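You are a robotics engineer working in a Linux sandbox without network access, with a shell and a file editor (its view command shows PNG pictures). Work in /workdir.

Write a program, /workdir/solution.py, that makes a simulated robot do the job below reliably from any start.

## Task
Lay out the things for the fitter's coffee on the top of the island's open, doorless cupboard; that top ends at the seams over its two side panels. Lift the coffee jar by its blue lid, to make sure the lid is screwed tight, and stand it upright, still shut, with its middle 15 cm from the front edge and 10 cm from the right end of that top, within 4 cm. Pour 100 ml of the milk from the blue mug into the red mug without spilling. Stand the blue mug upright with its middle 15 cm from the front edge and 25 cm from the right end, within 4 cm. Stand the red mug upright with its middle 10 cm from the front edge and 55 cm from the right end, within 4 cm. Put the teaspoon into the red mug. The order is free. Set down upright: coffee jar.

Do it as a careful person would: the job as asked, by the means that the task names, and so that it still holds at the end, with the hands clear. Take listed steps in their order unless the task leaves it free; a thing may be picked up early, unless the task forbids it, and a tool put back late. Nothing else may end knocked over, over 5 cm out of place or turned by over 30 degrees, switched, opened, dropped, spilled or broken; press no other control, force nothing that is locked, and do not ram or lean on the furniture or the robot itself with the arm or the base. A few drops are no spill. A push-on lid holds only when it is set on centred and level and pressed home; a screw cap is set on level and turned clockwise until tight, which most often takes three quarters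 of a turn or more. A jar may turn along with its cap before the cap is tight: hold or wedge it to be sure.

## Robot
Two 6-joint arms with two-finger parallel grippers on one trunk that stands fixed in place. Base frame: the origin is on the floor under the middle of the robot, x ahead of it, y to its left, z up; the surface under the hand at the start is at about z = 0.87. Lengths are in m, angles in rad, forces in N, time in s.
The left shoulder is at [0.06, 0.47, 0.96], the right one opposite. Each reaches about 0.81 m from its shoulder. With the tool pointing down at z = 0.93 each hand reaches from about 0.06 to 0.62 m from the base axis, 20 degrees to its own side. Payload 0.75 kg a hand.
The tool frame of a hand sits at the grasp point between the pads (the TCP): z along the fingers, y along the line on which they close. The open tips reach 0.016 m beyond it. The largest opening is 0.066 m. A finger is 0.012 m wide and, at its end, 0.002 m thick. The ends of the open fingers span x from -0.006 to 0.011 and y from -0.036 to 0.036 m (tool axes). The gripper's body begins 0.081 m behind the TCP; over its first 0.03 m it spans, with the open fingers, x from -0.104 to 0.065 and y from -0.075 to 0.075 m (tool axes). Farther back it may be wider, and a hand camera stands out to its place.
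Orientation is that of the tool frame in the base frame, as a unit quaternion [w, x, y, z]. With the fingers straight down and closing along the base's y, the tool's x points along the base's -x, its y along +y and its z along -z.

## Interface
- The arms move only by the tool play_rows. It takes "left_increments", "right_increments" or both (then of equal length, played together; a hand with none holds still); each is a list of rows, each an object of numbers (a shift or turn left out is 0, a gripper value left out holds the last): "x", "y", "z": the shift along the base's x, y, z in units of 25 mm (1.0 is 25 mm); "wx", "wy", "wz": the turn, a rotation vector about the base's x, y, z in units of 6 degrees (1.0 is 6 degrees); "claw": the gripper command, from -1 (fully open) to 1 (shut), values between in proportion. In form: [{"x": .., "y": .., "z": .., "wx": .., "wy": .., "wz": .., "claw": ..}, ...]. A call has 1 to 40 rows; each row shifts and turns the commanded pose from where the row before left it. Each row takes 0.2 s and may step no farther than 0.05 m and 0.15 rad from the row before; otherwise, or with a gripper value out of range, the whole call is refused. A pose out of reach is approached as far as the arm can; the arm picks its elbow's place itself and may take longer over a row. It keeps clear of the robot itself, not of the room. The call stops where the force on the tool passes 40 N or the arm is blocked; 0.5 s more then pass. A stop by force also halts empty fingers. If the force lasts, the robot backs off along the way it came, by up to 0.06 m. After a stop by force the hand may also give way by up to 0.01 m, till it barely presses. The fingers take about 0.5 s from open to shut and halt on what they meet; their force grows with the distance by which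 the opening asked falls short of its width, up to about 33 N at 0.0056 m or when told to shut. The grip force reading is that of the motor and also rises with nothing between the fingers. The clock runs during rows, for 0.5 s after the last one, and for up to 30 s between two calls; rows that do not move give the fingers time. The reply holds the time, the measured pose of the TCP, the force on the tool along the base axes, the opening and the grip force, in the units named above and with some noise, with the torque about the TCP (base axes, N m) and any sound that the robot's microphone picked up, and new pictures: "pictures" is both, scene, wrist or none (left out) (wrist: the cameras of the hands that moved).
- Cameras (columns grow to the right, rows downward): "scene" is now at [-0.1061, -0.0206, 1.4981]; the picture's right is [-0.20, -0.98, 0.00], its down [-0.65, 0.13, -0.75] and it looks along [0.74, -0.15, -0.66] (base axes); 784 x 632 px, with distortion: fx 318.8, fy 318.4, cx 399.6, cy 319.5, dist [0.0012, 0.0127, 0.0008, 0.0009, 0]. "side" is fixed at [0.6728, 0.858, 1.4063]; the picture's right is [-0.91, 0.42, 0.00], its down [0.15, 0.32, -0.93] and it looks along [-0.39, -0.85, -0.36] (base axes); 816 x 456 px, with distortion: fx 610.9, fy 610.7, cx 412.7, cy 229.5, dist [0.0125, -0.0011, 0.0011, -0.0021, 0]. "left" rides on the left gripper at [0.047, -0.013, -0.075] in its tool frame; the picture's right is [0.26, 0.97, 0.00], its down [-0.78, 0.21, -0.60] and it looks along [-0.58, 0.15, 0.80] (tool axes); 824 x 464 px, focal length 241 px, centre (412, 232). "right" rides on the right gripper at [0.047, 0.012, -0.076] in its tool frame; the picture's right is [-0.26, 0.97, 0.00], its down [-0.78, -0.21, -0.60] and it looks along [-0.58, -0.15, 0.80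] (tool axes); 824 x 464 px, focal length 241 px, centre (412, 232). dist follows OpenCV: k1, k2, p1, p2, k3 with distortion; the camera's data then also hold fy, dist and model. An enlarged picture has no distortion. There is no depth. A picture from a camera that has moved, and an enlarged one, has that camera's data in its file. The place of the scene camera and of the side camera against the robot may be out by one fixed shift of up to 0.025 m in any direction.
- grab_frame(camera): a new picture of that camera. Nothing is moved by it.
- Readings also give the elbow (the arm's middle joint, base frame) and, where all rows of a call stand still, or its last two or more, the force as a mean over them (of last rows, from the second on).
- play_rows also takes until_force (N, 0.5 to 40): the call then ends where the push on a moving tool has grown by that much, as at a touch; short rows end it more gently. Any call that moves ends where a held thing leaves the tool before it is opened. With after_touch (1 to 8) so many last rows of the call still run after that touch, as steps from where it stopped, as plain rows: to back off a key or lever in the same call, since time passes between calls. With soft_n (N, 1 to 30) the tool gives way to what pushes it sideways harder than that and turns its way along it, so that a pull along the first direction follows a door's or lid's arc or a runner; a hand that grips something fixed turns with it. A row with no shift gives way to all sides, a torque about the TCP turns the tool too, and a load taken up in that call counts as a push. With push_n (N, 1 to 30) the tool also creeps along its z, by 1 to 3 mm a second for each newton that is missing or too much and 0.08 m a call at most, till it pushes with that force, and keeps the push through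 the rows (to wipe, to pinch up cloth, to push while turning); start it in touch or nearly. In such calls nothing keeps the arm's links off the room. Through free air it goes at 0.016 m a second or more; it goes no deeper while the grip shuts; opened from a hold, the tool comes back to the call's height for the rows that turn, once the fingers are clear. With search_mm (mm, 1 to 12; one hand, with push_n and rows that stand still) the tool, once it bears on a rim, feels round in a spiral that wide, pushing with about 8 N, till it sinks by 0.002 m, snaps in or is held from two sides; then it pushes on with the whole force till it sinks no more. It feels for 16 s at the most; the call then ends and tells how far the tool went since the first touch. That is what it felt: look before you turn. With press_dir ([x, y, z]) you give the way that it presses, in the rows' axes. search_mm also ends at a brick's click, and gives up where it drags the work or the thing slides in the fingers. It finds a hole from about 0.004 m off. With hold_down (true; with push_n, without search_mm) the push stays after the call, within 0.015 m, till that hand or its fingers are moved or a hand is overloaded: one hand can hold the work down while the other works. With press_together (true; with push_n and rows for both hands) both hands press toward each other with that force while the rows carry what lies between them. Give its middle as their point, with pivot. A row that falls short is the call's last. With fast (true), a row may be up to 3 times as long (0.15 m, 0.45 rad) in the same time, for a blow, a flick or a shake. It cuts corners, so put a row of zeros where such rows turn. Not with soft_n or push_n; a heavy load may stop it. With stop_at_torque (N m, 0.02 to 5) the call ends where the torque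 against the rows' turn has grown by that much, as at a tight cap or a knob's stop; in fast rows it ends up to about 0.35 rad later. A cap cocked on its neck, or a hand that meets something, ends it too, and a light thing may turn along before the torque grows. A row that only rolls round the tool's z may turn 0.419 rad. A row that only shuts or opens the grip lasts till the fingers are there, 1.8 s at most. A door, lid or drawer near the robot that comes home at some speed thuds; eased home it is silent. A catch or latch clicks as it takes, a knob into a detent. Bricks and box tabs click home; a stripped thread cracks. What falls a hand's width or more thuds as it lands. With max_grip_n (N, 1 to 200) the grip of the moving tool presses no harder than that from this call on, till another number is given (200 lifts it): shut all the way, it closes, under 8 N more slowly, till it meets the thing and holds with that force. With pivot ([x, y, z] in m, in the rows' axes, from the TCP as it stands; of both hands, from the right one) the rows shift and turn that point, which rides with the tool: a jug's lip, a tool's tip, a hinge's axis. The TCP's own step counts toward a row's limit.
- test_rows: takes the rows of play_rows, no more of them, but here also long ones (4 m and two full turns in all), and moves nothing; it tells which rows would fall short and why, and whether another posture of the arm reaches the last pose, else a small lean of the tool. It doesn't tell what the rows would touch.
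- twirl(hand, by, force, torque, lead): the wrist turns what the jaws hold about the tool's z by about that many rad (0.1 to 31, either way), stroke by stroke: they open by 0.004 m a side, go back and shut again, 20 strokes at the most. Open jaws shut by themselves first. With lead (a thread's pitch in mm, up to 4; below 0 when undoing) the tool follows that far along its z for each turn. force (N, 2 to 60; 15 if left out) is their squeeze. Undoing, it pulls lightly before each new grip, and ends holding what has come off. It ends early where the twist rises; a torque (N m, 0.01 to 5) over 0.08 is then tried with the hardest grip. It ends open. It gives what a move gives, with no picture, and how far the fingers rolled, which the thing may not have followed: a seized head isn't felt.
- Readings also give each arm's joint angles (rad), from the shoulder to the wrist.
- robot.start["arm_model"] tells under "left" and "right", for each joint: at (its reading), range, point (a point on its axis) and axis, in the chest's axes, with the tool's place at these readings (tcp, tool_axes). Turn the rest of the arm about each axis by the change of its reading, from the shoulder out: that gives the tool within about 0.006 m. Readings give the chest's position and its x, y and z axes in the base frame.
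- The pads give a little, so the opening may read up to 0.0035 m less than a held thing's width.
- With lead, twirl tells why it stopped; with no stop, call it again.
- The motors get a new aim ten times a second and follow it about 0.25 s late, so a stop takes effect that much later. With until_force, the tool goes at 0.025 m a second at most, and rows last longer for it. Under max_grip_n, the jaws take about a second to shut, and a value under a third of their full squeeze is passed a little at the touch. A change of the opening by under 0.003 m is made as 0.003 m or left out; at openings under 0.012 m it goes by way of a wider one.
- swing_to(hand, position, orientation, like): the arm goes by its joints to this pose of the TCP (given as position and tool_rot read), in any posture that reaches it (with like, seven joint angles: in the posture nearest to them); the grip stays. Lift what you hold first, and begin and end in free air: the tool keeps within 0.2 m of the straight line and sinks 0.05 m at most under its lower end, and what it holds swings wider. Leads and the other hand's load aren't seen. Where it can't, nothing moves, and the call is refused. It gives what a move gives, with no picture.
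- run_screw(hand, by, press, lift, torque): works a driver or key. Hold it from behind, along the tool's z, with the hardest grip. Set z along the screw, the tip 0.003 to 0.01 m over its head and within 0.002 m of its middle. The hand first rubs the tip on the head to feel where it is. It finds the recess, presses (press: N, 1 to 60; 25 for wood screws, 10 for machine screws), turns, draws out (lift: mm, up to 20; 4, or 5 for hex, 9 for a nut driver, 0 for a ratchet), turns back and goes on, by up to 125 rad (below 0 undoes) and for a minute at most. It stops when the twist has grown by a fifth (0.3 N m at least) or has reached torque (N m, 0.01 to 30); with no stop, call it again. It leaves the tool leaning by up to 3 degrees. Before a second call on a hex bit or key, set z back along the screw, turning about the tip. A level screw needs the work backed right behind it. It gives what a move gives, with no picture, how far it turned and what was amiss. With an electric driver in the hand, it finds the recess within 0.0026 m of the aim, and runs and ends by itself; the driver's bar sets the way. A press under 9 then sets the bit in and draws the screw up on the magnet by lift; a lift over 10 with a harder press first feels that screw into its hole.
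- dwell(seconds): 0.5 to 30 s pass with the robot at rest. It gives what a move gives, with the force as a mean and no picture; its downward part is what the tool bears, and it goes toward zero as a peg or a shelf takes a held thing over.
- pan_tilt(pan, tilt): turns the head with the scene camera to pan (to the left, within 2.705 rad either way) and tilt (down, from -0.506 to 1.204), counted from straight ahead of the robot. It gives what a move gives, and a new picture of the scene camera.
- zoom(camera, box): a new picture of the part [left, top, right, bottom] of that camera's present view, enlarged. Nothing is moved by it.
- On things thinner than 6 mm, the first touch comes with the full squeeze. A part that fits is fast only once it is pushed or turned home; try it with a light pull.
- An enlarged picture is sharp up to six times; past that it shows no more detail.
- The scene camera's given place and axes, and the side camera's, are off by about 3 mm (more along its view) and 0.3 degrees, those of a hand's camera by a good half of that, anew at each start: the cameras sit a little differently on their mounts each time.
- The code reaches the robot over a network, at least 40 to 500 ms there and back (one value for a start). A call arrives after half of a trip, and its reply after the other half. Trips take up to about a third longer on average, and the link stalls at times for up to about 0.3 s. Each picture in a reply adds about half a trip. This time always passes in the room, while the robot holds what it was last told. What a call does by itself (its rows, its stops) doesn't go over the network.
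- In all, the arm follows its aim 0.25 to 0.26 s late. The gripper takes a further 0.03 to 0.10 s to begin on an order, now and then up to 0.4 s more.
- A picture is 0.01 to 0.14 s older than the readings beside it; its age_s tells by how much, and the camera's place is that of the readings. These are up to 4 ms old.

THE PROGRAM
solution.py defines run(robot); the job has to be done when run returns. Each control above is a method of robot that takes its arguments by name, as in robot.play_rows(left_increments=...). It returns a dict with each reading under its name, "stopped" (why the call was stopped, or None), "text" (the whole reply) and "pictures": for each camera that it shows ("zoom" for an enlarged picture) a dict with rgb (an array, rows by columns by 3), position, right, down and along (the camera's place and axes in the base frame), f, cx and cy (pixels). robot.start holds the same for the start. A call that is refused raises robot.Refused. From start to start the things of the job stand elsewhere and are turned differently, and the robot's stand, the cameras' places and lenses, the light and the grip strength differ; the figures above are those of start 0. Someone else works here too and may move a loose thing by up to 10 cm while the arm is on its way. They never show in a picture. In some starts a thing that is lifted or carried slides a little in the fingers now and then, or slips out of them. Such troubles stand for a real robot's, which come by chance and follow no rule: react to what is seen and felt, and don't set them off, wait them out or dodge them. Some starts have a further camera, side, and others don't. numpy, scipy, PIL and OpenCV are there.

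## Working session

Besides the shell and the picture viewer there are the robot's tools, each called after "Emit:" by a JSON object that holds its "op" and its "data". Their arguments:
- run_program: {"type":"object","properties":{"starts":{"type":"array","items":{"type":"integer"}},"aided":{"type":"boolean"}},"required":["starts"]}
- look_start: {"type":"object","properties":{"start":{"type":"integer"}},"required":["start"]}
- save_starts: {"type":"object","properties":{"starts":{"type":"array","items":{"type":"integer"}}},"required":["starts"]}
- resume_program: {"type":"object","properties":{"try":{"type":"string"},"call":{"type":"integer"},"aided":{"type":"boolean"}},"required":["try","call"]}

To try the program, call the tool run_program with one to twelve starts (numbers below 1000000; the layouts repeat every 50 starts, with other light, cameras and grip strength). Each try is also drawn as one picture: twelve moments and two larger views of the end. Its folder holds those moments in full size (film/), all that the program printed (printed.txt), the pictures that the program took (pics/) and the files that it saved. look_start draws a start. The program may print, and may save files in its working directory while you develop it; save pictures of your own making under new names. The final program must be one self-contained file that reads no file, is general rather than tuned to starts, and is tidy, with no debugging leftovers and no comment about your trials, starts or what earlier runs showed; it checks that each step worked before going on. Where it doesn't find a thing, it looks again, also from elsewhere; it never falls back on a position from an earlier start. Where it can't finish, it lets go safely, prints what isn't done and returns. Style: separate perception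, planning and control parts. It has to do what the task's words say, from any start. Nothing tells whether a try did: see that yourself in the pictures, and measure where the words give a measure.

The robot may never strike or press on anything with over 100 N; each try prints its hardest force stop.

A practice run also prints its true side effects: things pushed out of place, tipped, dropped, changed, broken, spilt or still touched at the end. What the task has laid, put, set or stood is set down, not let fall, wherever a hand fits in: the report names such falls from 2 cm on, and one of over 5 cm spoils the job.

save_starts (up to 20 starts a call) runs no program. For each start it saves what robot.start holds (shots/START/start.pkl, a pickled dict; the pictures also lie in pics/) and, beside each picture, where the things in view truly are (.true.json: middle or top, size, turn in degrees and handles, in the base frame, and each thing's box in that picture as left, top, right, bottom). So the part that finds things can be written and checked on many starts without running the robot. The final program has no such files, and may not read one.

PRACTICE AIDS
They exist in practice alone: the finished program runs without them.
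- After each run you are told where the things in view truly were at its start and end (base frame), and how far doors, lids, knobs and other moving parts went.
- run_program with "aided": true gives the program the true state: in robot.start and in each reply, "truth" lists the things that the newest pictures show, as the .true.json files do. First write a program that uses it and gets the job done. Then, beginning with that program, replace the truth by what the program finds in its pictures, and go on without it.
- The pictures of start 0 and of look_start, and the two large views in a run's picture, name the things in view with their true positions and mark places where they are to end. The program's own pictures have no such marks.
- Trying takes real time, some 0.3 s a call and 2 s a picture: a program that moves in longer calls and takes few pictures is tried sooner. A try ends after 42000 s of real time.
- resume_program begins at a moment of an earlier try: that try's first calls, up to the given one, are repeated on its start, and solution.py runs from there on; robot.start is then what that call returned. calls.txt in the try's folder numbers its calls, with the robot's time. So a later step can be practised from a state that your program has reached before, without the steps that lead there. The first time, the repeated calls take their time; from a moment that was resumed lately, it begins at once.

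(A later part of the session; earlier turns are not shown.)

View /workdir/m0.png

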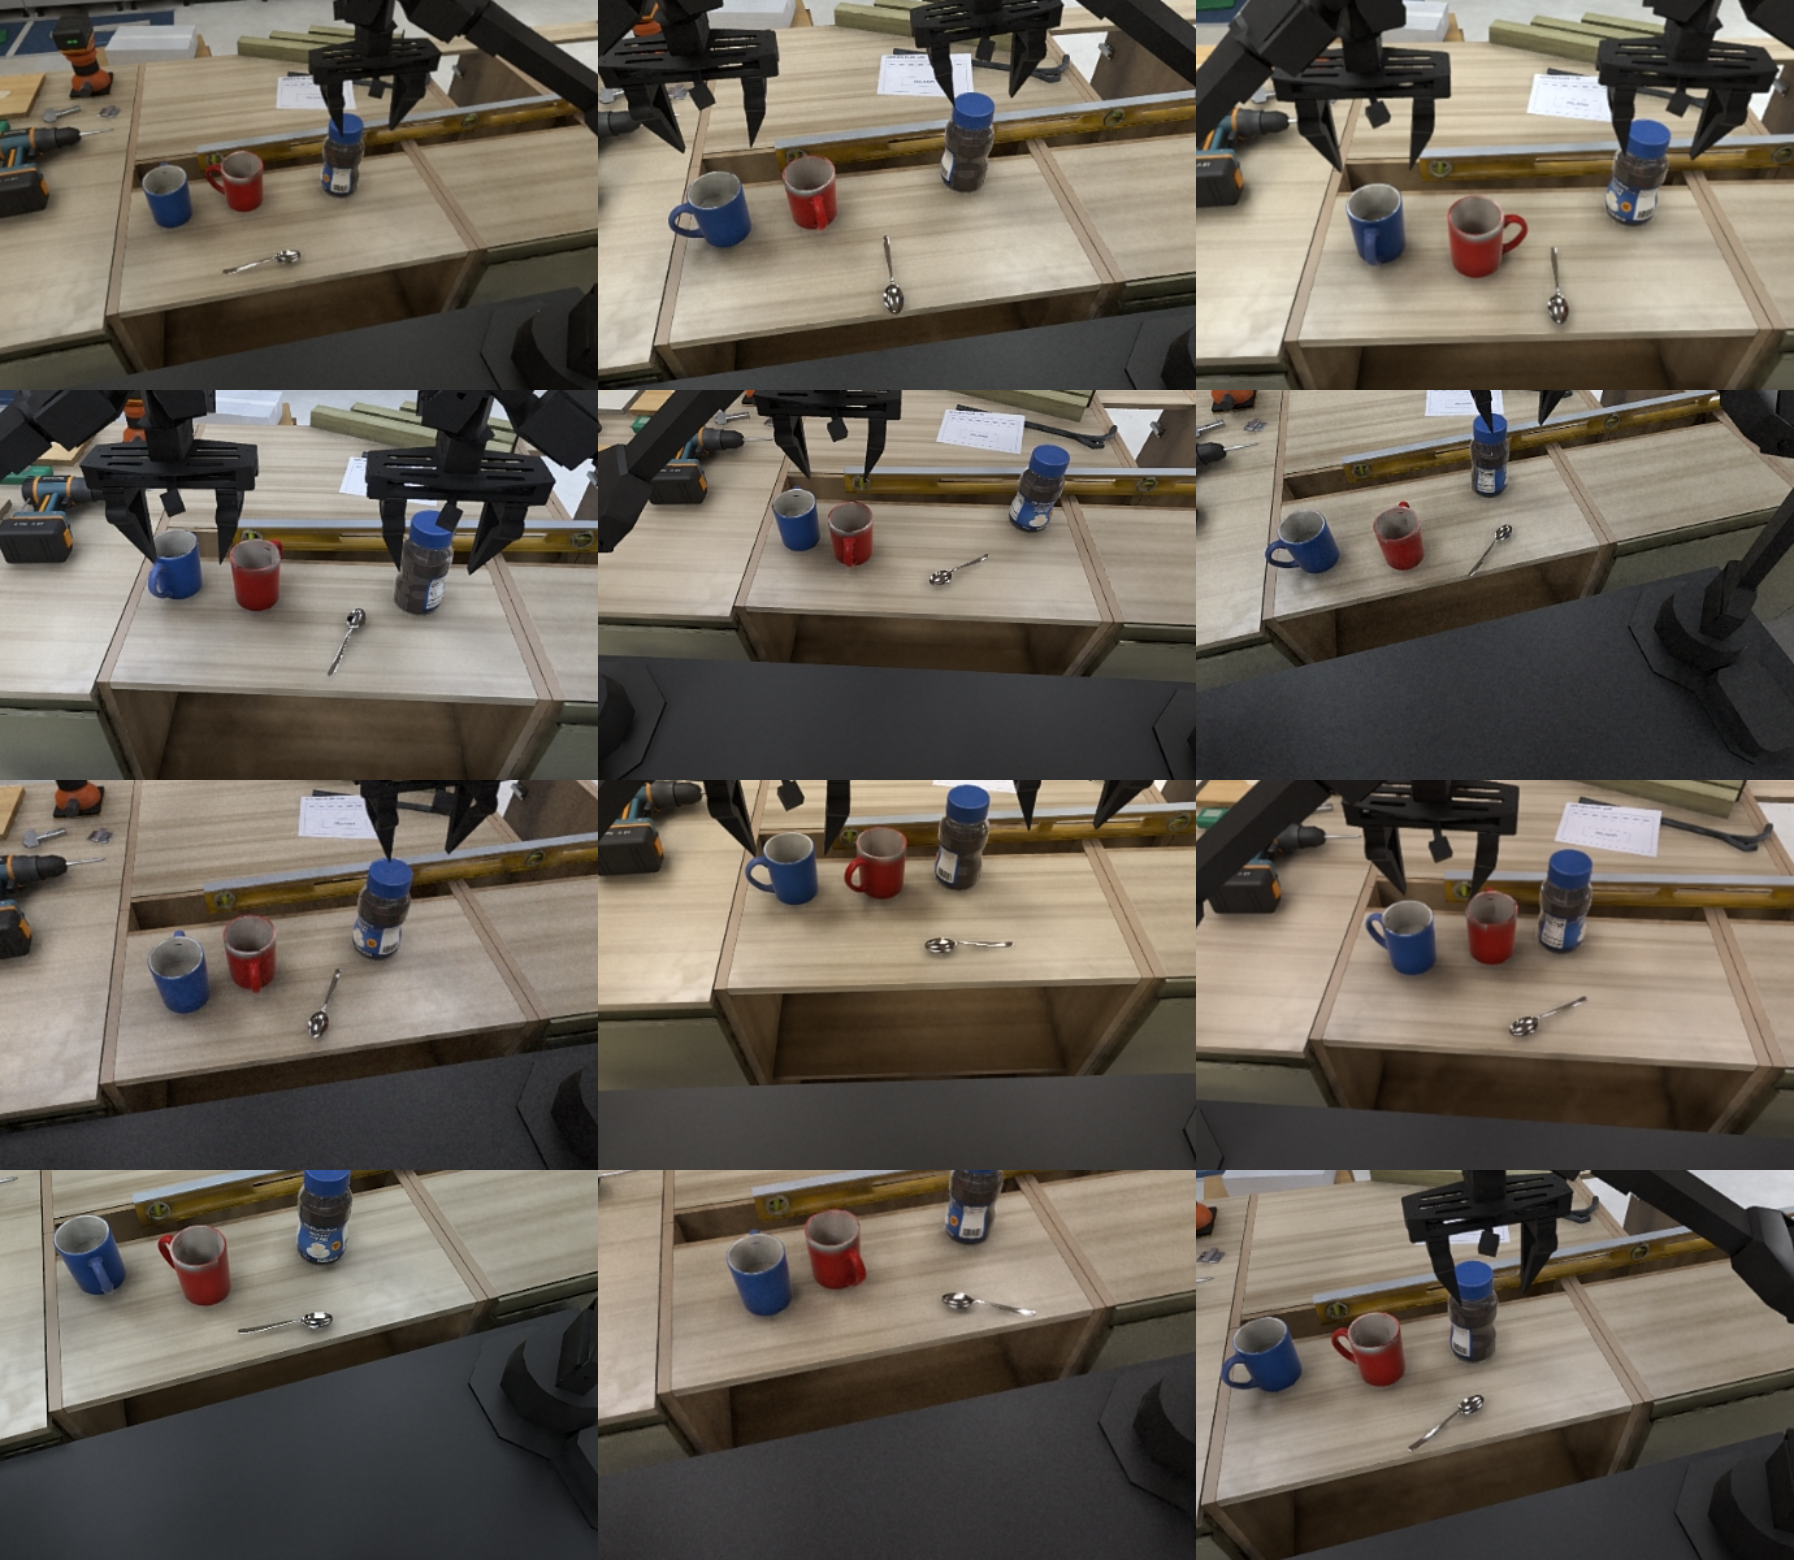

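```bash
cd /workdir; mkdir -p dev; cat > dev/xlib.py <<'E'
import numpy as np, pickle, json, math
from scipy.spatial.transform import Rotation as Rot
np.set_printoptions(precision=4,suppress=True,linewidth=200)
def q2R(q): return Rot.from_quat([q[1],q[2],q[3],q[0]]).as_matrix()
def rv(v): return Rot.from_rotvec(np.array(v,float)).as_matrix()
DOWN=np.diag([-1.,1,-1])
class X:
    def __init__(s,robot):
        s.r=robot; s.last=robot.start; s.log=[]
        s.cmd={h:s.pose(h) for h in('left','right')}
    def pose(s,h): return np.array(s.last[h+'_position']),q2R(s.last[h+'_tool_rot'])
    def rows(s,h,p,R,v=0.02,w=0.1):
        p0,R0=s.cmd[h]; d=np.array(p)-p0; r=Rot.from_matrix(R@R0.T).as_rotvec()
        n=max(1,int(math.ceil(max(np.linalg.norm(d)/v,np.linalg.norm(r)/w))))
        return [dict(zip(('x','y','z','wx','wy','wz'),map(float,np.r_[d/n/0.025,r/n/np.radians(6)]))) for _ in range(n)]
    def move(s,h,p,R=None,v=0.02,w=0.1,claw=None,quiet=False,**k):
        if R is None: R=s.cmd[h][1]
        rows=s.rows(h,p,R,v,w)
        if claw is not None: rows[0]['claw']=claw
        for i in range(0,len(rows),40):
            s.last=s.r.play_rows(**{h+'_increments':rows[i:i+40]},**k)
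        s.cmd[h]=(np.array(p,float),R)
        if not quiet: s.say(h)
        return s.last
    def say(s,h):
        pm,Rm=s.pose(h); p,R=s.cmd[h]; L=s.last
        print(f"t={L['clock']} {h} cmd",p,'err mm',np.round((pm-p)*1e3,1),'deg',np.round(np.degrees(Rot.from_matrix(Rm@R.T).as_rotvec()),1),'F',L[h+'_force'],'M',L[h+'_moment'],'w',L[h+'_grip_width'],L[h+'_finger_force'],'stop',L['stopped'])
    def grip(s,h,c,n=4,**k):
        s.last=s.r.play_rows(**{h+'_increments':[{'claw':c}]+[{}]*(n-1)},**k); s.say(h); return s.last
    def keep(s,tag,rep):
        s.log.append((tag,rep)); return rep
    def dump(s,name='log.pkl'): pickle.dump(s.log,open(name,'wb'))
def things(rep):
    return rep['truth'] if isinstance(rep['truth'],list) else rep['truth']['things']
E
cat > dev/e1.py <<'E'
def run(robot):
    x=X(robot)
    print(robot.start['truth'])
    print([a for a in dir(robot) if not a.startswith('__')])
    r=robot.zoom(camera='scene',box=[270,280,400,390]); print(r['text']); print({k:(v if k!='pictures' else {c:{a:(b.shape if a=='rgb' else b) for a,b in p.items()} for c,p in v.items()}) for k,v in r.items() if k not in('text','truth')})
    r=robot.zoom(camera='scene',box=[380,270,510,380])
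    r=robot.zoom(camera='side',box=[200,180,400,400])
    for i in range(3):
        x.last=robot.play_rows(left_increments=[{}],right_increments=[{}]); x.say('left'); x.say('right')
    x.move('right',[0.29,-0.40,1.17])
    x.move('left',[0.42,0.13,1.10])
    print(x.last['text'])
    r=x.keep('a',robot.grab_frame(camera='left'))
    print(r['truth'])
    x.move('left',[0.44,0.13,1.02])
    x.keep('b',robot.grab_frame(camera='left'))
    x.keep('c',robot.zoom(camera='left',box=[250,100,550,330]))
    x.move('right',[0.44,-0.25,1.10])
    x.keep('d',robot.grab_frame(camera='right'))
    print(robot.test_rows(right_increments=[{'x':8}])['text'])
    print(robot.test_rows(right_increments=[{'x':8}]))
    r=robot.pan_tilt(pan=0,tilt=0.9)
    x.dump()
E
cat dev/xlib.py dev/e1.py > solution.py
```

```text
(no output)
```

Emit:
{"op": "run_program", "data": {"starts": [0], "aided": true}}

```text
start 0: the program ran to its end; ended at 18 s after 17 calls; force stops 0; side effects: none; picture: runs/002_start0/film.png
truly, at the start (base frame, m): coffee jar middle [0.467, -0.248, 0.951], turned 162.0 degrees; island open cupboard top top [0.4, -0.125, 0.87], turned -90.0 degrees; mug middle [0.473, 0.096, 0.917], turned 5.0 degrees; mug middle [0.473, -0.031, 0.917], turned 69.0 degrees; teaspoon middle [0.305, -0.058, 0.877], turned -88.0 degrees; lid middle [0.467, -0.248, 1.023], turned 162.0 degrees; tool battery middle [0.536, 0.398, 0.908], turned -86.0 degrees; battery two release catch middle [0.542, 0.341, 0.908], turned to -0.0 degrees (shut 0.0, open 12.0); last cleat screw middle [0.57, 0.59, 0.926], slid to 0.0 (shut 0.0, open 0.018); middle cleat screw middle [0.57, 0.71, 0.926], slid to 0.0 (shut 0.0, open 0.018)
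truly, at the end (base frame, m): coffee jar middle [0.467, -0.248, 0.951], turned 162.0 degrees; island open cupboard top top [0.4, -0.125, 0.87], turned -90.0 degrees; mug middle [0.473, 0.096, 0.917], turned 5.0 degrees; mug middle [0.473, -0.031, 0.917], turned 69.0 degrees; teaspoon middle [0.305, -0.058, 0.877], turned -88.0 degrees; lid middle [0.467, -0.248, 1.023], turned 162.0 degrees; battery two release catch middle [0.542, 0.341, 0.908], turned to -0.0 degrees (shut 0.0, open 12.0); tool battery middle [0.536, 0.398, 0.908], turned -86.0 degrees; cordless drill chuck middle [0.715, 0.326, 0.9], turned to -0.0 degrees (shut 0.0, open 360.0); cordless drill trigger middle [0.664, 0.391, 0.902], slid to -0.0 (shut 0.0, open 0.009); cordless drill middle [0.652, 0.418, 0.903], turned -86.0 degrees; long spirit level middle [0.599, -0.562, 0.898], turned 92.0 degrees; hinge mounting plate middle [0.84, 0.26, 0.871], turned -20.0 degrees; kitchen plan middle [0.824, -0.288, 0.873], its own corners [[0.775, -0.17, 0.87], [0.73, -0.375, 0.87], [0.872, -0.405, 0.891], [0.919, -0.201, 0.877]], 100% lying open
truly, parts that move: battery two release catch turns from 0 (shut) to 12 (open) degrees: -0 at the start, -0 to -0 on the way, -0 at the end; last cleat screw slides from 0 (shut) to 18 (open) mm: 0 at the start, 0 to 0 on the way, 0 at the end; middle cleat screw slides from 0 (shut) to 18 (open) mm: 0 at the start, 0 to 0 on the way, 0 at the end; cordless drill trigger slides from 0 (shut) to 9 (open) mm: -0 at the start, -0 to -0 on the way, -0 at the end; cordless drill chuck turns from 0 (shut) to 360 (open) degrees: -0 at the start, -0 to -0 on the way, -0 at the end
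r); short by 0.13 m and 0.0 rad; no clear posture reaches the last pose from here)', 'truth': [{'name': 'coffee jar', 'centre': [0.467, -0.248, 0.951], 'size': [0.08, 0.08, 0.163], 'yaw': 162.0, 'tilt': 0, 'foot_top_z': [0.87, 1.033]}, {'name': 'island open cupboard top', 'top': [0.4, -0.125, 0.87], 'size': [0.63, 0.26], 'yaw': -90.0}, {'name': 'mug', 'centre': [0.473, 0.096, 0.917], 'size': [0.116, 0.078, 0.095], 'yaw': 5.0, 'tilt': 0, 'foot_top_z': [0.87, 0.965], 'handles': [[0.526, 0.101, 0.925]]}, {'name': 'mug', 'centre': [0.473, -0.031, 0.917], 'size': [0.116, 0.078, 0.095], 'yaw': 69.0, 'tilt': 0, 'foot_top_z': [0.87, 0.965], 'handles': [[0.493, 0.019, 0.925]]}, {'name': 'teaspoon', 'centre': [0.305, -0.058, 0.877], 'size': [0.14, 0.029, 0.014], 'yaw': -88.0, 'tilt': 0, 'foot_top_z': [0.87, 0.884], 'handles': [[0.304, -0.039, 0.876]]}, {'name': 'lid', 'centre': [0.467, -0.248, 1.023], 'size': [0.066, 0.065, 0.026], 'yaw': 162.0, 'tilt': 0, 'foot_top_z': [1.01, 1.036]}, {'name': 'battery two release catch', 'centre': [0.542, 0.341, 0.908], 'handles': [[0.538, 0.338, 0.908]], 'moves': 'turns', 'axis': [-0.04, 0.0, -1.0], 'pivot': [0.553, 0.343, 0.907], 'now': -0.0, 'shut_open': [0.0, 12.0]}, {'name': 'tool battery', 'centre': [0.536, 0.398, 0.908], 'size': [0.112, 0.074, 0.058], 'yaw': -86.0, 'tilt': 88, 'foot_top_z': [0.87, 0.946]}, {'name': 'cordless drill chuck', 'centre': [0.715, 0.326, 0.9], 'moves': 'turns', 'axis': [0.07, -1.0, 0.0], 'pivot': [0.714, 0.35, 0.9], 'now': -0.0, 'shut_open': [0.0, 360.0]}, {'name': 'cordless drill trigger', 'centre': [0.664, 0.391, 0.902], 'handles': [[0.664, 0.384, 0.902]], 'moves': 'slides', 'axis': [-0.07, 1.0, 0.0], 'now': -0.0, 'shut_open': [0.0, 0.009]}, {'name': 'cordless drill', 'centre': [0.652, 0.418, 0.903], 'size': [0.145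, 0.066, 0.176], 'yaw': -86.0, 'tilt': 88, 'foot_top_z': [0.866, 0.94]}, {'name': 'long spirit level', 'centre': [0.599, -0.562, 0.898], 'size': [1.2, 0.022, 0.058], 'yaw': 92.0, 'tilt': 0, 'foot_top_z': [0.869, 0.927]}, {'name': 'hinge mounting plate', 'centre': [0.84, 0.26, 0.871], 'size': [0.036, 0.05, 0.003], 'yaw': -20.0, 'tilt': 0, 'foot_top_z': [0.87, 0.873]}, {'name': 'kitchen plan', 'centre': [0.824, -0.288, 0.873], 'corners': [[0.919, -0.201, 0.877], [0.775, -0.17, 0.87], [0.73, -0.375, 0.87], [0.872, -0.405, 0.891]], 'top_z': 0.891, 'own_corners': [[0.775, -0.17, 0.87], [0.73, -0.375, 0.87], [0.872, -0.405, 0.891], [0.919, -0.201, 0.877]], 'lies_open': 1.0}], 'pictures': {}}
```

```bash
cd /workdir/runs/002_start0; ls . pics film; cut -c1-420 printed.txt | grep -v "^\[{'name" ; cat calls.txt | cut -c1-150 | head -30
```

```text
.:
calls.txt
film
film.png
log.pkl
pics
printed.txt
solution.py

film:
00_0s.png
01_0s.png
02_6s.png
03_6s.png
04_6s.png
05_13s.png
06_13s.png
07_18s.png
08_18s.png
09_18s.png
10_18s.png
11_18s.png

pics:
000_left.json
000_left.png
000_right.json
000_right.png
000_scene.json
000_scene.png
000_side.json
000_side.png
001_zoom.json
001_zoom.png
002_zoom.json
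002_zoom.png
003_zoom.json
003_zoom.png
010_left.json
010_left.png
013_left.json
013_left.png
014_zoom.json
014_zoom.png
016_right.json
016_right.png
019_scene.json
019_scene.png
['Refused', '_answer', '_n', 'start']
5.78 times; it has an f, cx and cy of its own
{'stopped': None, '5.78 times; it has an f, cx and cy of its own': '', 'pictures': {'zoom': {'position': array([-0.106 , -0.0207,  1.4981]), 'right': array([-0.2003, -0.9797,  0.    ]), 'down': array([-0.6453,  0.1319, -0.7524]), 'along': array([ 0.7372, -0.1507, -0.6587]), 'f': 1841.9, 'cx': 765.3, 'cy': 228.5, 'age_s': 0.112, 'rgb': (636, 784, 3)}}}
t=1.7 left cmd [0.3003 0.47   1.1684] err mm [-0.1  0.1  0. ] deg [0. 0. 0.] F [-0.5, -1.0, -2.4] M [0.09, -0.27, 0.07] w 0.066 0.0 stop None
t=1.7 right cmd [ 0.2895 -0.2041  1.1721] err mm [0.1 0.  0. ] deg [0. 0. 0.] F [1.3, 1.6, 2.3] M [-0.12, 0.03, -0.02] w 0.066 0.0 stop None
t=2.6 left cmd [0.3003 0.47   1.1684] err mm [-0.1  0.1  0. ] deg [ 0.   0.1 -0. ] F [-1.5, -1.2, -1.9] M [0.06, -0.32, 0.03] w 0.066 0.1 stop None
t=2.6 right cmd [ 0.2895 -0.2041  1.1721] err mm [0.1 0.  0. ] deg [0. 0. 0.] F [1.3, 2.2, 2.0] M [-0.13, 0.05, -0.06] w 0.066 0.1 stop None
t=3.5 left cmd [0.3003 0.47   1.1684] err mm [-0.1  0.1  0. ] deg [ 0.   0.1 -0. ] F [-1.5, -1.4, -0.9] M [0.08, -0.3, 0.04] w 0.066 0.1 stop None
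t=3.5 right cmd [ 0.2895 -0.2041  1.1721] err mm [ 0.1  0.  -0.1] deg [0. 0. 0.] F [1.2, 2.2, 2.8] M [-0.09, 0.02, -0.04] w 0.066 0.2 stop None
t=6.2 right cmd [ 0.29 -0.4   1.17] err mm [4.2 2.6 0.5] deg [ 0.5  0.5 -0. ] F [12.1, 5.2, 10.0] M [0.01, -0.3, -0.07] w 0.066 0.0 stop None
t=10.6 left cmd [0.42 0.13 1.1 ] err mm [-2.6  0.  -5.9] deg [ 0.7  0.6 -0.1] F [-19.5, 19.0, -14.5] M [-0.19, -0.12, -0.09] w 0.066 0.0 stop None
clock: 10.6
left_position: [0.4174, 0.13, 1.0941]
left_tool_rot: [-0.008, 0.002, 1.0, 0.005]
left_force: [-19.5, 19.0, -14.5]
left_moment: [-0.19, -0.12, -0.09]
left_grip_width: 0.066
left_finger_force: 0.0
left_joint angles: [0.759, 0.63, 0.0, 0.506, 0.003, 2.025, 0.756]
left_elbow: [0.223, 0.3149, 1.167]
right_position: [0.2935, -0.3982, 1.1702]
right_tool_rot: [-0.006, 0.001, 1.0, 0.0]
right_force: [10.1, 4.1, 5.8]
right_moment: [-0.03, -0.19, -0.08]
right_grip_width: 0.066
right_finger_force: 0.1
right_joint angles: [0.295, -0.307, 0.0, 1.517, 0.003, 1.944, 0.297]
right_elbow: [0.0279, -0.48, 1.2641]
left joints allow a turn about the tool's z of: [3.665, -2.269]
chest position: [-0.0001, 0.0001, 0.96]
chest axes: [[1.0, 0.0, 0.0], [0.0, 1.0, 0.0], [0.0, 0.0, 1.0]]
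head pan, tilt: [-0.202, 0.719]
t=12.6 left cmd [0.44 0.13 1.02] err mm [ -1.9  -2.4 -21.6] deg [1.9 1.6 0.1] F [22.8, -20.8, 6.3] M [0.12, 0.22, 0.02] w 0.066 0.1 stop None
t=16.2 right cmd [ 0.44 -0.25  1.1 ] err mm [-3.  -2.8  0.8] deg [ 0.5  0.1 -0. ] F [-18.3, -11.0, -13.5] M [0.18, -0.3, 0.07] w 0.066 0.1 stop None
right hand would fall short: row 1 (row 1: joint 5 at its end (1 is at the shoulder); short by 0.13 m and 0.0 rad; no clear posture reaches the last pose from here)
{'stopped': None, 'text': 'right hand would fall short: row 1 (row 1: joint 5 at its end (1 is at the shoulder); short by 0.13 m and 0.0 rad; no clear posture reaches the last pose from here)', 'right hand would fall short': 'row 1 (row 1: joint 5 at its end (1 is at the shoulder); short by 0.13 m and 0.0 rad; no clear posture reaches the last pose from here)', 'truth': [{'name': 'coffee jar', 'centre': [0.467, -0.24
1 0.2 s zoom
2 0.4 s zoom
3 0.7 s zoom
4 1.7 s play_rows
5 2.6 s play_rows
6 3.5 s play_rows
7 6.2 s play_rows
8 10.6 s play_rows
9 10.8 s grab_frame
10 12.6 s play_rows
11 12.8 s grab_frame
12 13.0 s zoom
13 16.2 s play_rows
14 16.4 s grab_frame
15 16.7 s test_rows
16 16.8 s test_rows
17 18.2 s pan_tilt
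```

```bash
cd /workdir/runs/002_start0; python3 - <<'E'
import cv2,numpy as np
a=[cv2.imread(f'pics/{n}.png') for n in ['001_zoom','002_zoom','003_zoom']]
print([i.shape for i in a])
cv2.imwrite('/workdir/v.png',np.hstack([cv2.resize(i,None,fx=600/i.shape[0],fy=600/i.shape[0]) for i in a]))
a=[cv2.imread(f'pics/{n}.png') for n in ['010_left','013_left','014_zoom','016_right']]
print([i.shape for i in a])
a=[cv2.copyMakeBorder(i,0,464-i.shape[0],0,824-i.shape[1],0) for i in a]
cv2.imwrite('/workdir/v2.png',np.vstack([np.hstack(a[:2]),np.hstack(a[2:])]))
E
```

```text
[(636, 784, 3), (636, 784, 3), (453, 816, 3)]
[(464, 824, 3), (464, 824, 3), (464, 824, 3), (464, 824, 3)]
```

View /workdir/v.png

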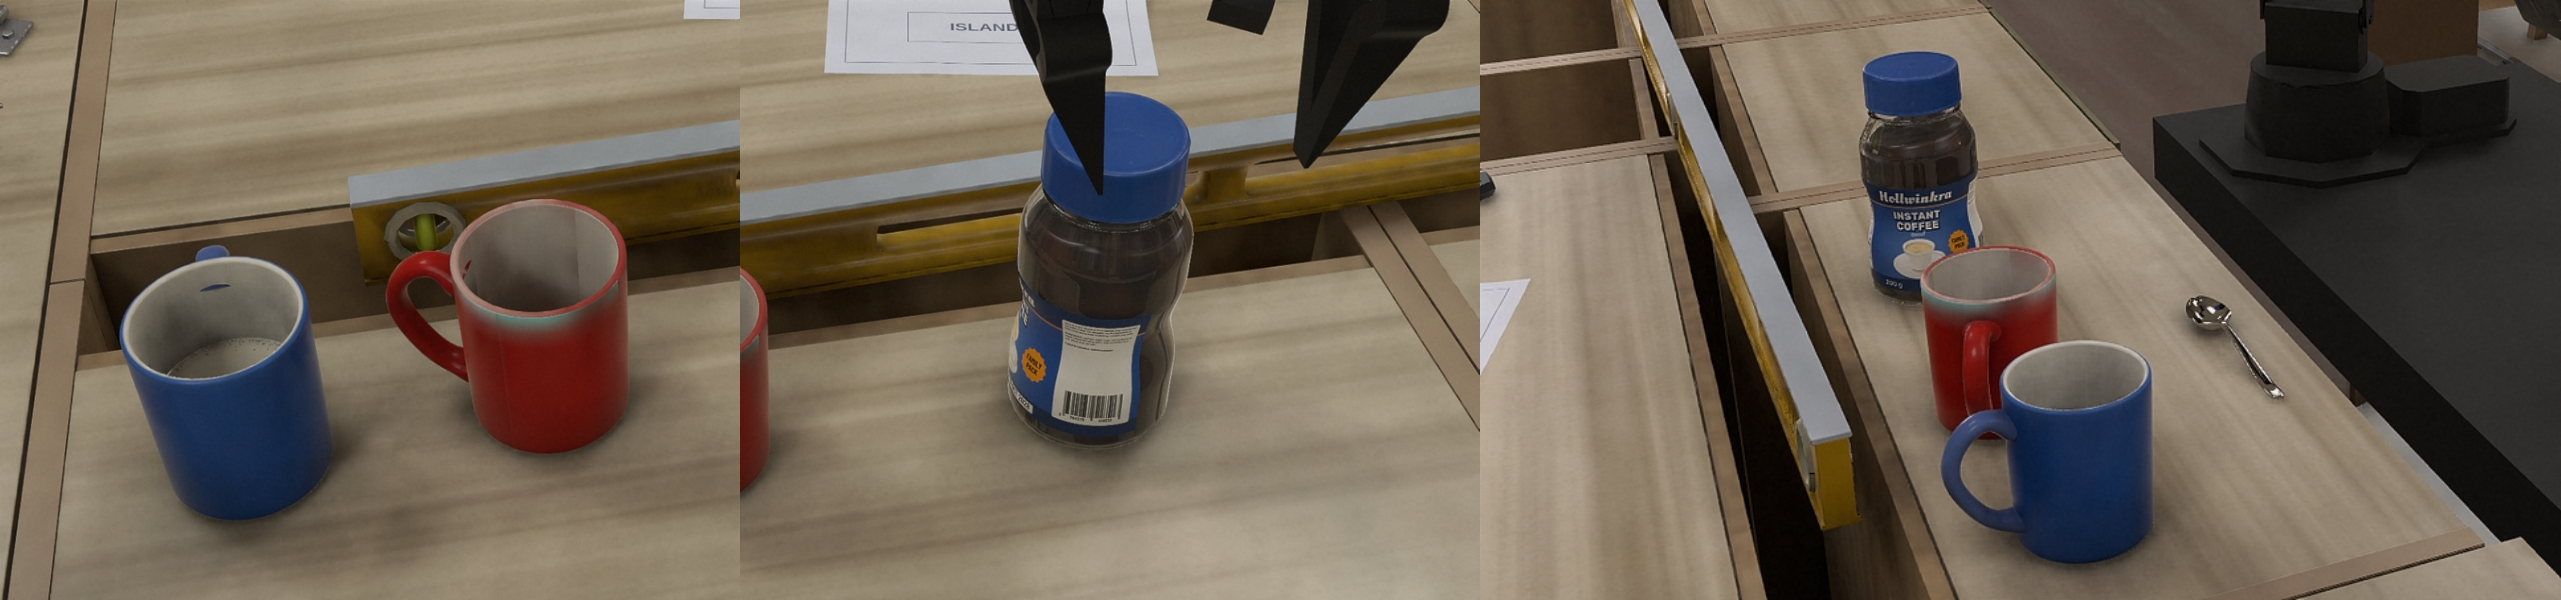

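View /workdir/v2.png

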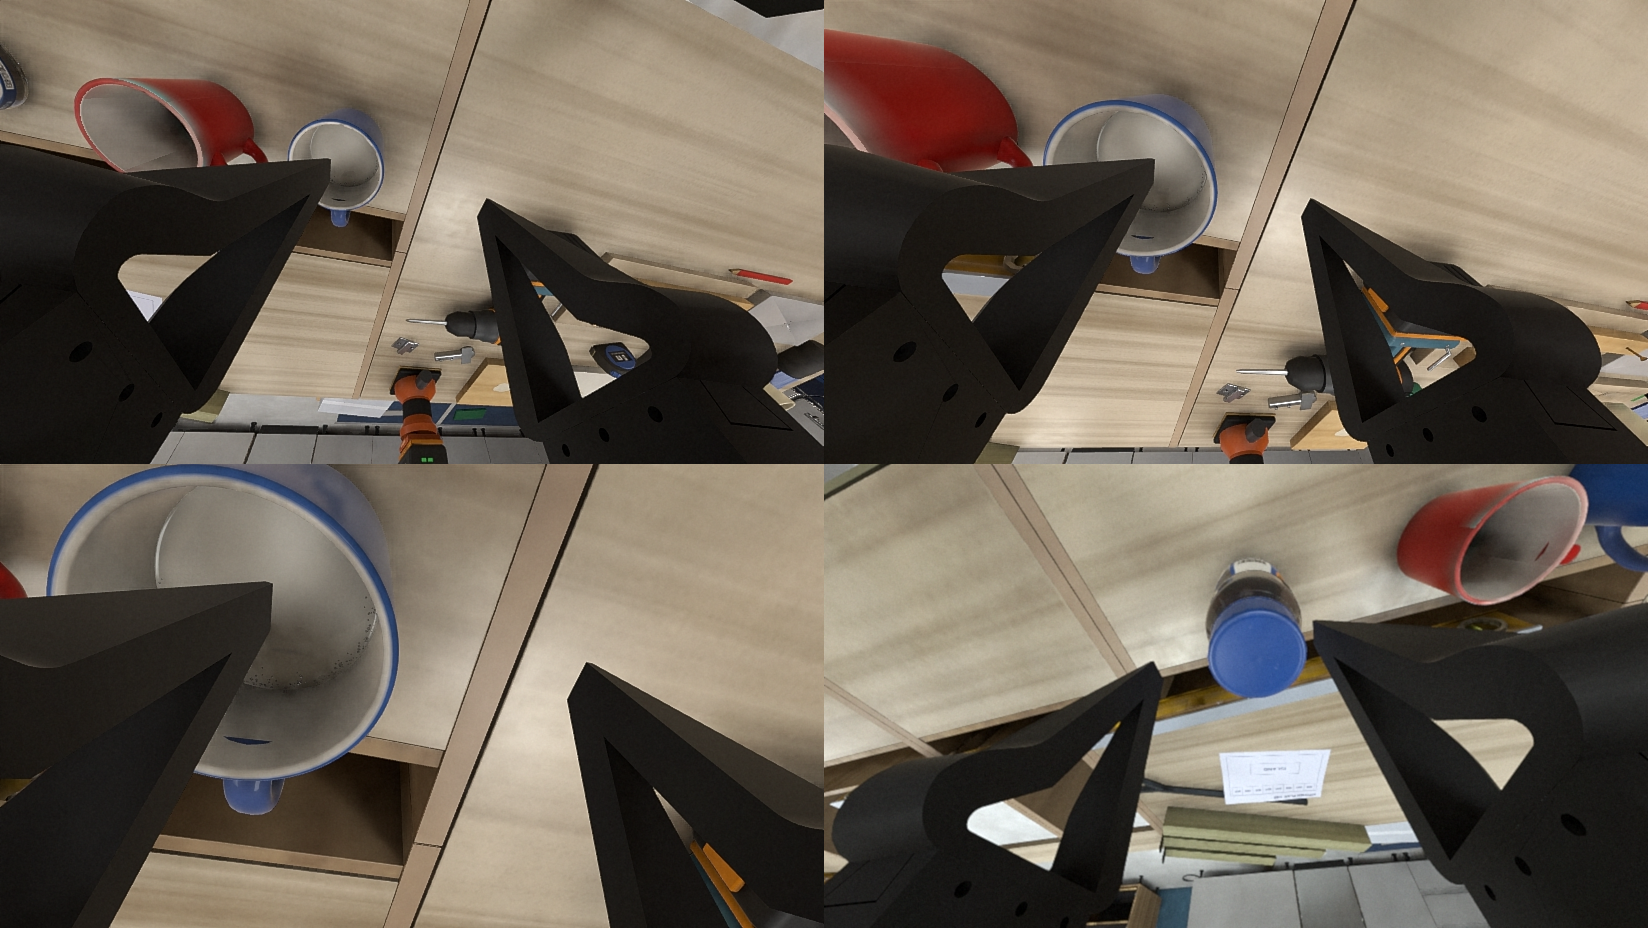

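```bash
cd /workdir; cat > dev/kin0.py <<'E'
def _rot(axis,a): return Rot.from_rotvec(np.array(axis)*a).as_matrix()
L1=math.hypot(0.3,0.06); A1=math.atan2(0.06,0.3); L2=0.3; L3=0.2
def sh(h): return np.array([0.06,0.47 if h=='left' else -0.47,0.96])
def Rz(a): return _rot([0,0,1],a)
def Ry(a): return _rot([0,1,0],a)
def Rx(a): return _rot([1,0,0],a)
T0=np.array([[0,0,1],[0,1,0],[-1,0,0.]])  # tool axes at zero
# internal joints: yaw, shoulder, elbow, roll, pitch, twist (all right-handed about z,y,y,x,y,x)
def fk(h,q):
    R=Rz(q[0])@Ry(q[1]); e=sh(h)+R@[0.06,0,0.3]
    R=R@Ry(q[2]-np.pi/2); w=e+R@[L2,0,0]
    R=R@Rx(q[3])@Ry(q[4])@Rx(q[5]); return w+R@[L3,0,0],R@T0
def rd(h,a):
    a=np.array(a)[[0,1,3,4,5,6]]
    return a*([-1,1,1,-1,1,-1] if h=='left' else 1)
def ik(h,p,R,near=None):
    w=np.array(p)-L3*R[:,2]-sh(h); q0=math.atan2(w[1],w[0]); r=math.hypot(w[0],w[1]); d=math.hypot(r,w[2])
    c=(d*d-L1*L1-L2*L2)/(2*L1*L2)
    if c>1: return None
    b=math.acos(c); up=math.atan2(r,w[2])-math.atan2(L2*math.sin(b),L1+L2*math.cos(b))
    q1=up-A1; q2=b+A1
    M=(Rz(q0)@Ry(q1+q2-np.pi/2)).T@R@T0.T
    q4=math.acos(np.clip(M[0,0],-1,1)); q3=math.atan2(M[1,0],-M[2,0]); q5=math.atan2(M[0,1],M[0,2])
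    q=np.array([q0,q1,q2,q3,q4,q5])
    if near is not None:
        alt=q.copy(); alt[4]*=-1; alt[[3,5]]=(alt[[3,5]]+2*np.pi)%(2*np.pi)-np.pi
        if abs(alt-near).sum()<abs(q-near).sum(): q=alt
    return q
E
cat > dev/t.py <<'E'
exec(open('dev/xlib.py').read()); exec(open('dev/kin0.py').read())
for s in (0,4,8):
  st=pickle.load(open(f'shots/{s}/start.pkl','rb'))
  for h in('left','right'):
    q=rd(h,st[h+'_joint angles']); p,R=fk(h,q)
    print(h,q,(p-st[h+'_position'])*1e3,np.degrees(Rot.from_matrix(R@q2R(st[h+'_tool_rot']).T).as_rotvec()), ik(h,p,R)-q)
E
python3 dev/t.py
cat > dev/e2.py <<'E'
def run(robot):
    x=X(robot); h='left'; D=[]
    x.cmd[h]=(np.array([0.30,0.47,1.17]),DOWN)
    def go(p,R=DOWN,v=0.02,pic=False):
        x.move(h,p,R,v=v,quiet=True); L=x.last
        qc=ik(h,np.array(p),R); qm=rd(h,L[h+'_joint angles']); pm,Rm=x.pose(h)
        print(np.array(p),'e',np.round((pm-p)*1e3,1),'dq',np.round((qm-qc)*1e3).astype(int),'F',L[h+'_force'],L['stopped'] or '')
        D.append((np.array(p),R,L))
        if pic: x.keep('p',robot.grab_frame(camera=h))
    x.move('right',[0.29,-0.40,1.17],quiet=True)
    p=np.array([0.35,0.30,1.08]); go(p); go(p); go(p)
    for ax in (2,0,1):
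        for d in (0.002,)*4+(-0.002,)*8+(0.002,)*4:
            p=p.copy(); p[ax]+=d; go(p)
        print()
    for p in ([0.35,0.3,0.95],[0.35,0.3,1.05],[0.25,0.3,1.05],[0.40,0.13,1.05],[0.40,0.13,1.01],[0.40,0.13,1.08],[0.30,0.13,1.08],[0.30,0.0,1.05],[0.35,0.15,1.05]):
        go(p,pic=p[1]<0.2)
    for a in (0.5,1.0,-0.5,-1.5,0):
        go(p,Rz(a)@DOWN,pic=True)
    for a in (0.3,0.6):
        go([0.45,0.05,1.05],Rz(-0.8)@Ry(-a)@DOWN,pic=True)
    x.keep('D',D); x.dump()
E
cat dev/xlib.py dev/kin0.py dev/e2.py > solution.py
```

```text
left [ 0.002 -0.325  1.538 -0.002  1.936  0.003] [0.2863 0.1076 0.1229] [0.0065 0.0804 0.0167] [-0. -0.  0.  0. -0. -0.]
right [ 0.859  0.056  1.119 -0.002  1.976  0.857] [ 0.4564  0.1049 -0.2564] [-0.0186  0.0433 -0.0448] [-0. -0.  0.  0. -0. -0.]
left [-1.051  0.447  0.539 -0.     2.168 -1.049] [ 0.1024 -0.4638 -0.5871] [0.0438 0.1245 0.0005] [ 0. -0.  0. -0. -0.  0.]
right [-0.74  -0.222  1.461 -0.002  1.932 -0.74 ] [ 0.2041 -0.3892 -0.242 ] [-0.0897  0.1715 -0.0363] [ 0. -0.  0. -0. -0. -0.]
left [-1.047  0.408  0.606 -0.002  2.142 -1.047] [-0.0628 -0.1764 -0.7698] [ 0.0932  0.1533 -0.0608] [ 0. -0.  0.  0. -0.  0.]
right [ 0.    -0.337  1.585  0.     1.901 -0.003] [ 0.152  -0.3     0.0361] [ 0.0005 -0.034  -0.0573] [0. 0. 0. 0. 0. 0.]
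```

Emit:
{"op": "run_program", "data": {"starts": [0], "aided": true}}

```text
start 0: the program ran to its end; ended at 88 s after 81 calls; force stops 0; side effects: none; picture: runs/003_start0/film.png
truly, at the start (base frame, m): coffee jar middle [0.467, -0.248, 0.951], turned 162.0 degrees; island open cupboard top top [0.4, -0.125, 0.87], turned -90.0 degrees; mug middle [0.473, 0.096, 0.917], turned 5.0 degrees; mug middle [0.473, -0.031, 0.917], turned 69.0 degrees; teaspoon middle [0.305, -0.058, 0.877], turned -88.0 degrees; lid middle [0.467, -0.248, 1.023], turned 162.0 degrees; tool battery middle [0.536, 0.398, 0.908], turned -86.0 degrees; battery two release catch middle [0.542, 0.341, 0.908], turned to -0.0 degrees (shut 0.0, open 12.0); last cleat screw middle [0.57, 0.59, 0.926], slid to 0.0 (shut 0.0, open 0.018); middle cleat screw middle [0.57, 0.71, 0.926], slid to 0.0 (shut 0.0, open 0.018)
truly, at the end (base frame, m): coffee jar middle [0.467, -0.248, 0.951], turned 162.0 degrees; island open cupboard top top [0.4, -0.125, 0.87], turned -90.0 degrees; mug middle [0.473, 0.096, 0.917], turned 5.0 degrees; mug middle [0.473, -0.031, 0.917], turned 69.0 degrees; teaspoon middle [0.305, -0.058, 0.877], turned -88.0 degrees; lid middle [0.467, -0.248, 1.023], turned 162.0 degrees; battery two release catch middle [0.542, 0.341, 0.908], turned to -0.0 degrees (shut 0.0, open 12.0); tool battery middle [0.536, 0.398, 0.908], turned -86.0 degrees; cordless drill chuck middle [0.715, 0.326, 0.9], turned to -0.0 degrees (shut 0.0, open 360.0); cordless drill trigger middle [0.664, 0.391, 0.902], slid to -0.0 (shut 0.0, open 0.009); cordless drill middle [0.652, 0.418, 0.903], turned -86.0 degrees; long spirit level middle [0.599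, -0.562, 0.898], turned 92.0 degrees
truly, parts that move: battery two release catch turns from 0 (shut) to 12 (open) degrees: -0 at the start, -0 to -0 on the way, -0 at the end; last cleat screw slides from 0 (shut) to 18 (open) mm: 0 at the start, 0 to 0 on the way, 0 at the end; middle cleat screw slides from 0 (shut) to 18 (open) mm: 0 at the start, 0 to 0 on the way, 0 at the end; cordless drill trigger slides from 0 (shut) to 9 (open) mm: -0 at the start, -0 to -0 on the way, -0 at the end; cordless drill chuck turns from 0 (shut) to 360 (open) degrees: -0 at the start, -0 to -0 on the way, -0 at the end
306 1.08 ] e [-0.3 -1.8 -6.9] dq [-5 17  4  0  3 -3] F [5.4, -4.1, 1.6] 
[0.35  0.308 1.08 ] e [ 0.8 -1.9 -6.6] dq [-4 21  0  0  4 -2] F [7.9, -6.1, 5.7] 
[0.35  0.306 1.08 ] e [ 0.6 -0.3 -6.7] dq [ 0 17  4  0  3  4] F [4.2, -1.5, 0.6] 
[0.35  0.304 1.08 ] e [-0.4  0.1 -6.9] dq [ 0 14  7  0  1  3] F [0.6, 0.2, -2.6] 
[0.35  0.302 1.08 ] e [-1.3  0.9 -6.6] dq [ 0 11 11  0  0  3] F [-2.3, 2.2, -3.3] 
[0.35 0.3  1.08] e [-1.5  1.6 -6.4] dq [ 1  7 13  0  0  5] F [-6.6, 4.0, -6.6] 
[0.35  0.298 1.08 ] e [-1.6  2.4 -5.6] dq [ 3  4 14  0  0  6] F [-7.8, 6.7, -8.6] 
[0.35  0.296 1.08 ] e [-2.2  2.3 -5.3] dq [ 2  1 18  0 -1  6] F [-8.2, 6.7, -8.2] 
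[0.35  0.294 1.08 ] e [-2.9  2.8 -4.6] dq [ 2 -3 17  0 -1  6] F [-9.0, 6.4, -7.0] 
[0.35  0.292 1.08 ] e [-3.   3.1 -3.7] dq [ 2 -6 18  0 -2  5] F [-10.1, 6.8, -7.9] 
[0.35  0.294 1.08 ] e [-3.1  0.7 -3.5] dq [-3 -1 14  0 -1 -1] F [-9.4, 5.4, -6.7] 
[0.35  0.296 1.08 ] e [-2.8 -1.  -3.4] dq [-8  3 11  0 -1 -6] F [-1.6, -0.9, 2.2] 
[0.35  0.298 1.08 ] e [-1.8 -1.3 -3.4] dq [-6  6  7  0  0 -4] F [2.6, -2.8, 2.6] 
[0.35 0.3  1.08] e [-1.2 -1.8 -3.6] dq [-6  9  3  0  0 -4] F [2.2, -2.3, 2.1] 

[0.35 0.3  0.95] e [ 0.1 -0.4  3.2] dq [-1 -1 -7  0 10  1] F [1.7, -1.4, 4.8] 
[0.35 0.3  1.05] e [ -2.8   1.1 -15.8] dq [ -2  22  28   0 -10   1] F [0.2, -0.8, -9.4] 
[0.25 0.3  1.05] e [ 1.8 -2.3 -5.8] dq [-1 25 -2  0 -4  2] F [10.9, -7.6, 5.0] 
[0.4  0.13 1.05] e [-1.8  1.5 -6.1] dq [  0   0  23   0 -10   3] F [-15.8, 16.4, -8.7] 
[0.4  0.13 1.01] e [-0.6 -1.9 -7.4] dq [ -4  22 -10   0   8   0] F [8.7, -7.6, 5.9] 
[0.4  0.13 1.08] e [-2.2  0.  -4.3] dq [-4  0 19  0 -7  0] F [-17.3, 17.8, -12.3] 
[0.3  0.13 1.08] e [  3.4  -4.3 -14.9] dq [  0  45 -14   0   7   5] F [13.8, -18.4, 7.7] 
[0.3  0.   1.05] e [ 0.6 -0.7 -1.8] dq [  1  20 -32   0  17   6] F [-10.8, 20.8, -9.9] 
[0.35 0.15 1.05] e [  0.7  -5.  -17.1] dq [-8 46 -7  3  2 -5] F [14.9, -17.1, 6.6] 
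[0.35 0.15 1.05] e [  0.7  -2.4 -17.2] dq [-5 42  0  3  5  3] F [3.4, -3.3, -4.8] 
[0.35 0.15 1.05] e [  0.6  -2.5 -16.7] dq [-5 41  0  3  3  6] F [11.4, -13.5, 2.4] 
[0.35 0.15 1.05] e [ -0.4  -3.  -16.2] dq [-6 35  5  2 -2 -7] F [11.6, -12.5, 2.3] 
[0.35 0.15 1.05] e [ -0.8  -2.3 -15.5] dq [-5 34  5  0  2 -5] F [0.0, -1.6, -5.7] 
[0.35 0.15 1.05] e [  0.2  -1.9 -16. ] dq [-5 32  9  5 -5  4] F [11.1, -12.5, 2.0] 
[0.45 0.05 1.05] e [-3.4 -0.2 -6.5] dq [-6 -2 24  2 -8 -7] F [-20.0, 21.7, -12.0] 
[0.45 0.05 1.05] e [  1.3  -3.2 -25.9] dq [ -3  51 -12   5  14  -4] F [16.9, -17.2, 3.6]
```

```bash
cd /workdir/runs/003_start0; head -36 printed.txt
```

```text
[0.35 0.3  1.08] e [-3.3  4.1 -2.2] dq [ 8 -5 13 -5  7 10] F [-11.9, 7.3, -6.9] 
[0.35 0.3  1.08] e [-2.5  3.2 -1.8] dq [ 5 -3 12 -2  5  8] F [-9.5, 7.5, -4.6] 
[0.35 0.3  1.08] e [-2.5  2.4 -1.8] dq [ 3 -3 10 -2  5  6] F [-10.5, 7.1, -5.9] 
[0.35  0.3   1.082] e [-2.   2.  -3.1] dq [ 3 -2 13 -2 -2  6] F [-11.6, 7.6, -9.1] 
[0.35  0.3   1.084] e [-2.2  2.  -4. ] dq [ 3 -2 15 -2 -3  6] F [-10.2, 5.8, -8.6] 
[0.35  0.3   1.086] e [-2.1  2.  -3.5] dq [ 3 -3 14  0 -3  6] F [-11.5, 6.7, -8.5] 
[0.35  0.3   1.088] e [-2.4  1.9 -3.7] dq [ 1 -3 15  0 -1  5] F [-10.2, 6.1, -9.9] 
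[0.35  0.3   1.086] e [-2.3  1.6 -1.5] dq [ 1 -1  7  0  4  5] F [-2.2, 1.5, 1.7] 
[0.35  0.3   1.084] e [-1.3  0.9  0.4] dq [-1  0  0  0  6  5] F [3.3, -0.5, 5.8] 
[0.35  0.3   1.082] e [-1.1  0.7  1. ] dq [-1  0 -2  0  7  5] F [3.5, -1.7, 6.6] 
[0.35 0.3  1.08] e [-0.7  0.5  0.7] dq [-1  0 -2  0  5  5] F [3.6, -1.4, 7.4] 
[0.35  0.3   1.078] e [-1.1  0.7 -0.5] dq [-1  1  1  0  5  5] F [5.6, -1.8, 7.1] 
[0.35  0.3   1.076] e [-1.1  0.3 -0.6] dq [-1  1  1  0  2  5] F [3.8, -1.5, 7.6] 
[0.35  0.3   1.074] e [-0.9  0.6  0. ] dq [-1  1 -1  0  4  5] F [4.2, -2.0, 6.5] 
[0.35  0.3   1.072] e [-0.6  0.1  0.1] dq [-1  2 -2  0  4  5] F [3.3, -1.7, 7.1] 
[0.35  0.3   1.074] e [-0.9 -0.3 -2.1] dq [-2  1  5  0 -3  3] F [-3.0, 3.1, -1.6] 
[0.35  0.3   1.076] e [-1.6  0.4 -3.7] dq [-2  1 12  0 -5  3] F [-7.8, 4.5, -6.2] 
[0.35  0.3   1.078] e [-2.   0.4 -4. ] dq [-2  1 12  0 -2  1] F [-10.4, 6.8, -9.3] 
[0.35 0.3  1.08] e [-2.5  0.6 -4.6] dq [-2  0 15  0 -2  1] F [-9.4, 5.4, -9.6] 

[0.352 0.3   1.08 ] e [-3.9  0.1 -3.3] dq [-5 -5 16  0 -3 -2] F [-11.8, 5.8, -8.7] 
[0.354 0.3   1.08 ] e [-4.1  0.6 -2.5] dq [-5 -7 16  0 -1 -3] F [-12.3, 5.8, -8.8] 
[0.356 0.3   1.08 ] e [-4.   0.8 -2.6] dq [-4 -8 17  0 -2 -3] F [-12.3, 6.1, -7.8] 
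[0.358 0.3   1.08 ] e [-3.8 -0.1 -2.9] dq [-6 -5 17  0 -3 -4] F [-13.7, 6.9, -9.0] 
[0.356 0.3   1.08 ] e [-1.7 -0.2 -2.8] dq [-3  2  8  0  0 -1] F [-8.3, 6.0, -8.2] 
[0.354 0.3   1.08 ] e [ 0.3 -0.3 -2.7] dq [0 8 2 0 1 2] F [3.6, -1.1, 3.2] 
[0.352 0.3   1.08 ] e [ 1.3 -1.1 -3.4] dq [-2 14 -3  0  1  2] F [7.8, -3.5, 7.3] 
[0.35 0.3  1.08] e [ 2.2 -2.4 -4. ] dq [-2 19 -7  0  2  1] F [8.8, -3.5, 4.0] 
[0.348 0.3   1.08 ] e [ 2.3 -1.6 -6.6] dq [-1 25 -5  0  3  2] F [11.8, -7.0, 7.2] 
[0.346 0.3   1.08 ] e [ 2.8 -2.4 -7.8] dq [-2 31 -7  0  4  2] F [14.7, -7.7, 5.8] 
[0.344 0.3   1.08 ] e [ 1.8 -2.6 -8.9] dq [-4 30 -4  0  5  0] F [15.3, -6.9, 6.7] 
[0.342 0.3   1.08 ] e [ 3.1 -2.  -8.5] dq [ 0 32 -6  0  6  4] F [15.5, -8.1, 6.1] 
[0.344 0.3   1.08 ] e [ 1.  -2.  -8.6] dq [-4 27  0  0  5  0] F [8.5, -4.6, 0.8] 
[0.346 0.3   1.08 ] e [-1.  -1.9 -8.5] dq [-7 21  6  0  3 -3] F [0.7, -0.8, -5.7] 
[0.348 0.3   1.08 ] e [-2.5 -1.5 -8.1] dq [-8 15 13  0  3 -6] F [-5.6, 2.5, -8.4] 
[0.35 0.3  1.08] e [-3.8 -1.  -7.8] dq [-9  9 17  0  2 -6] F [-8.0, 3.7, -6.8] 
```

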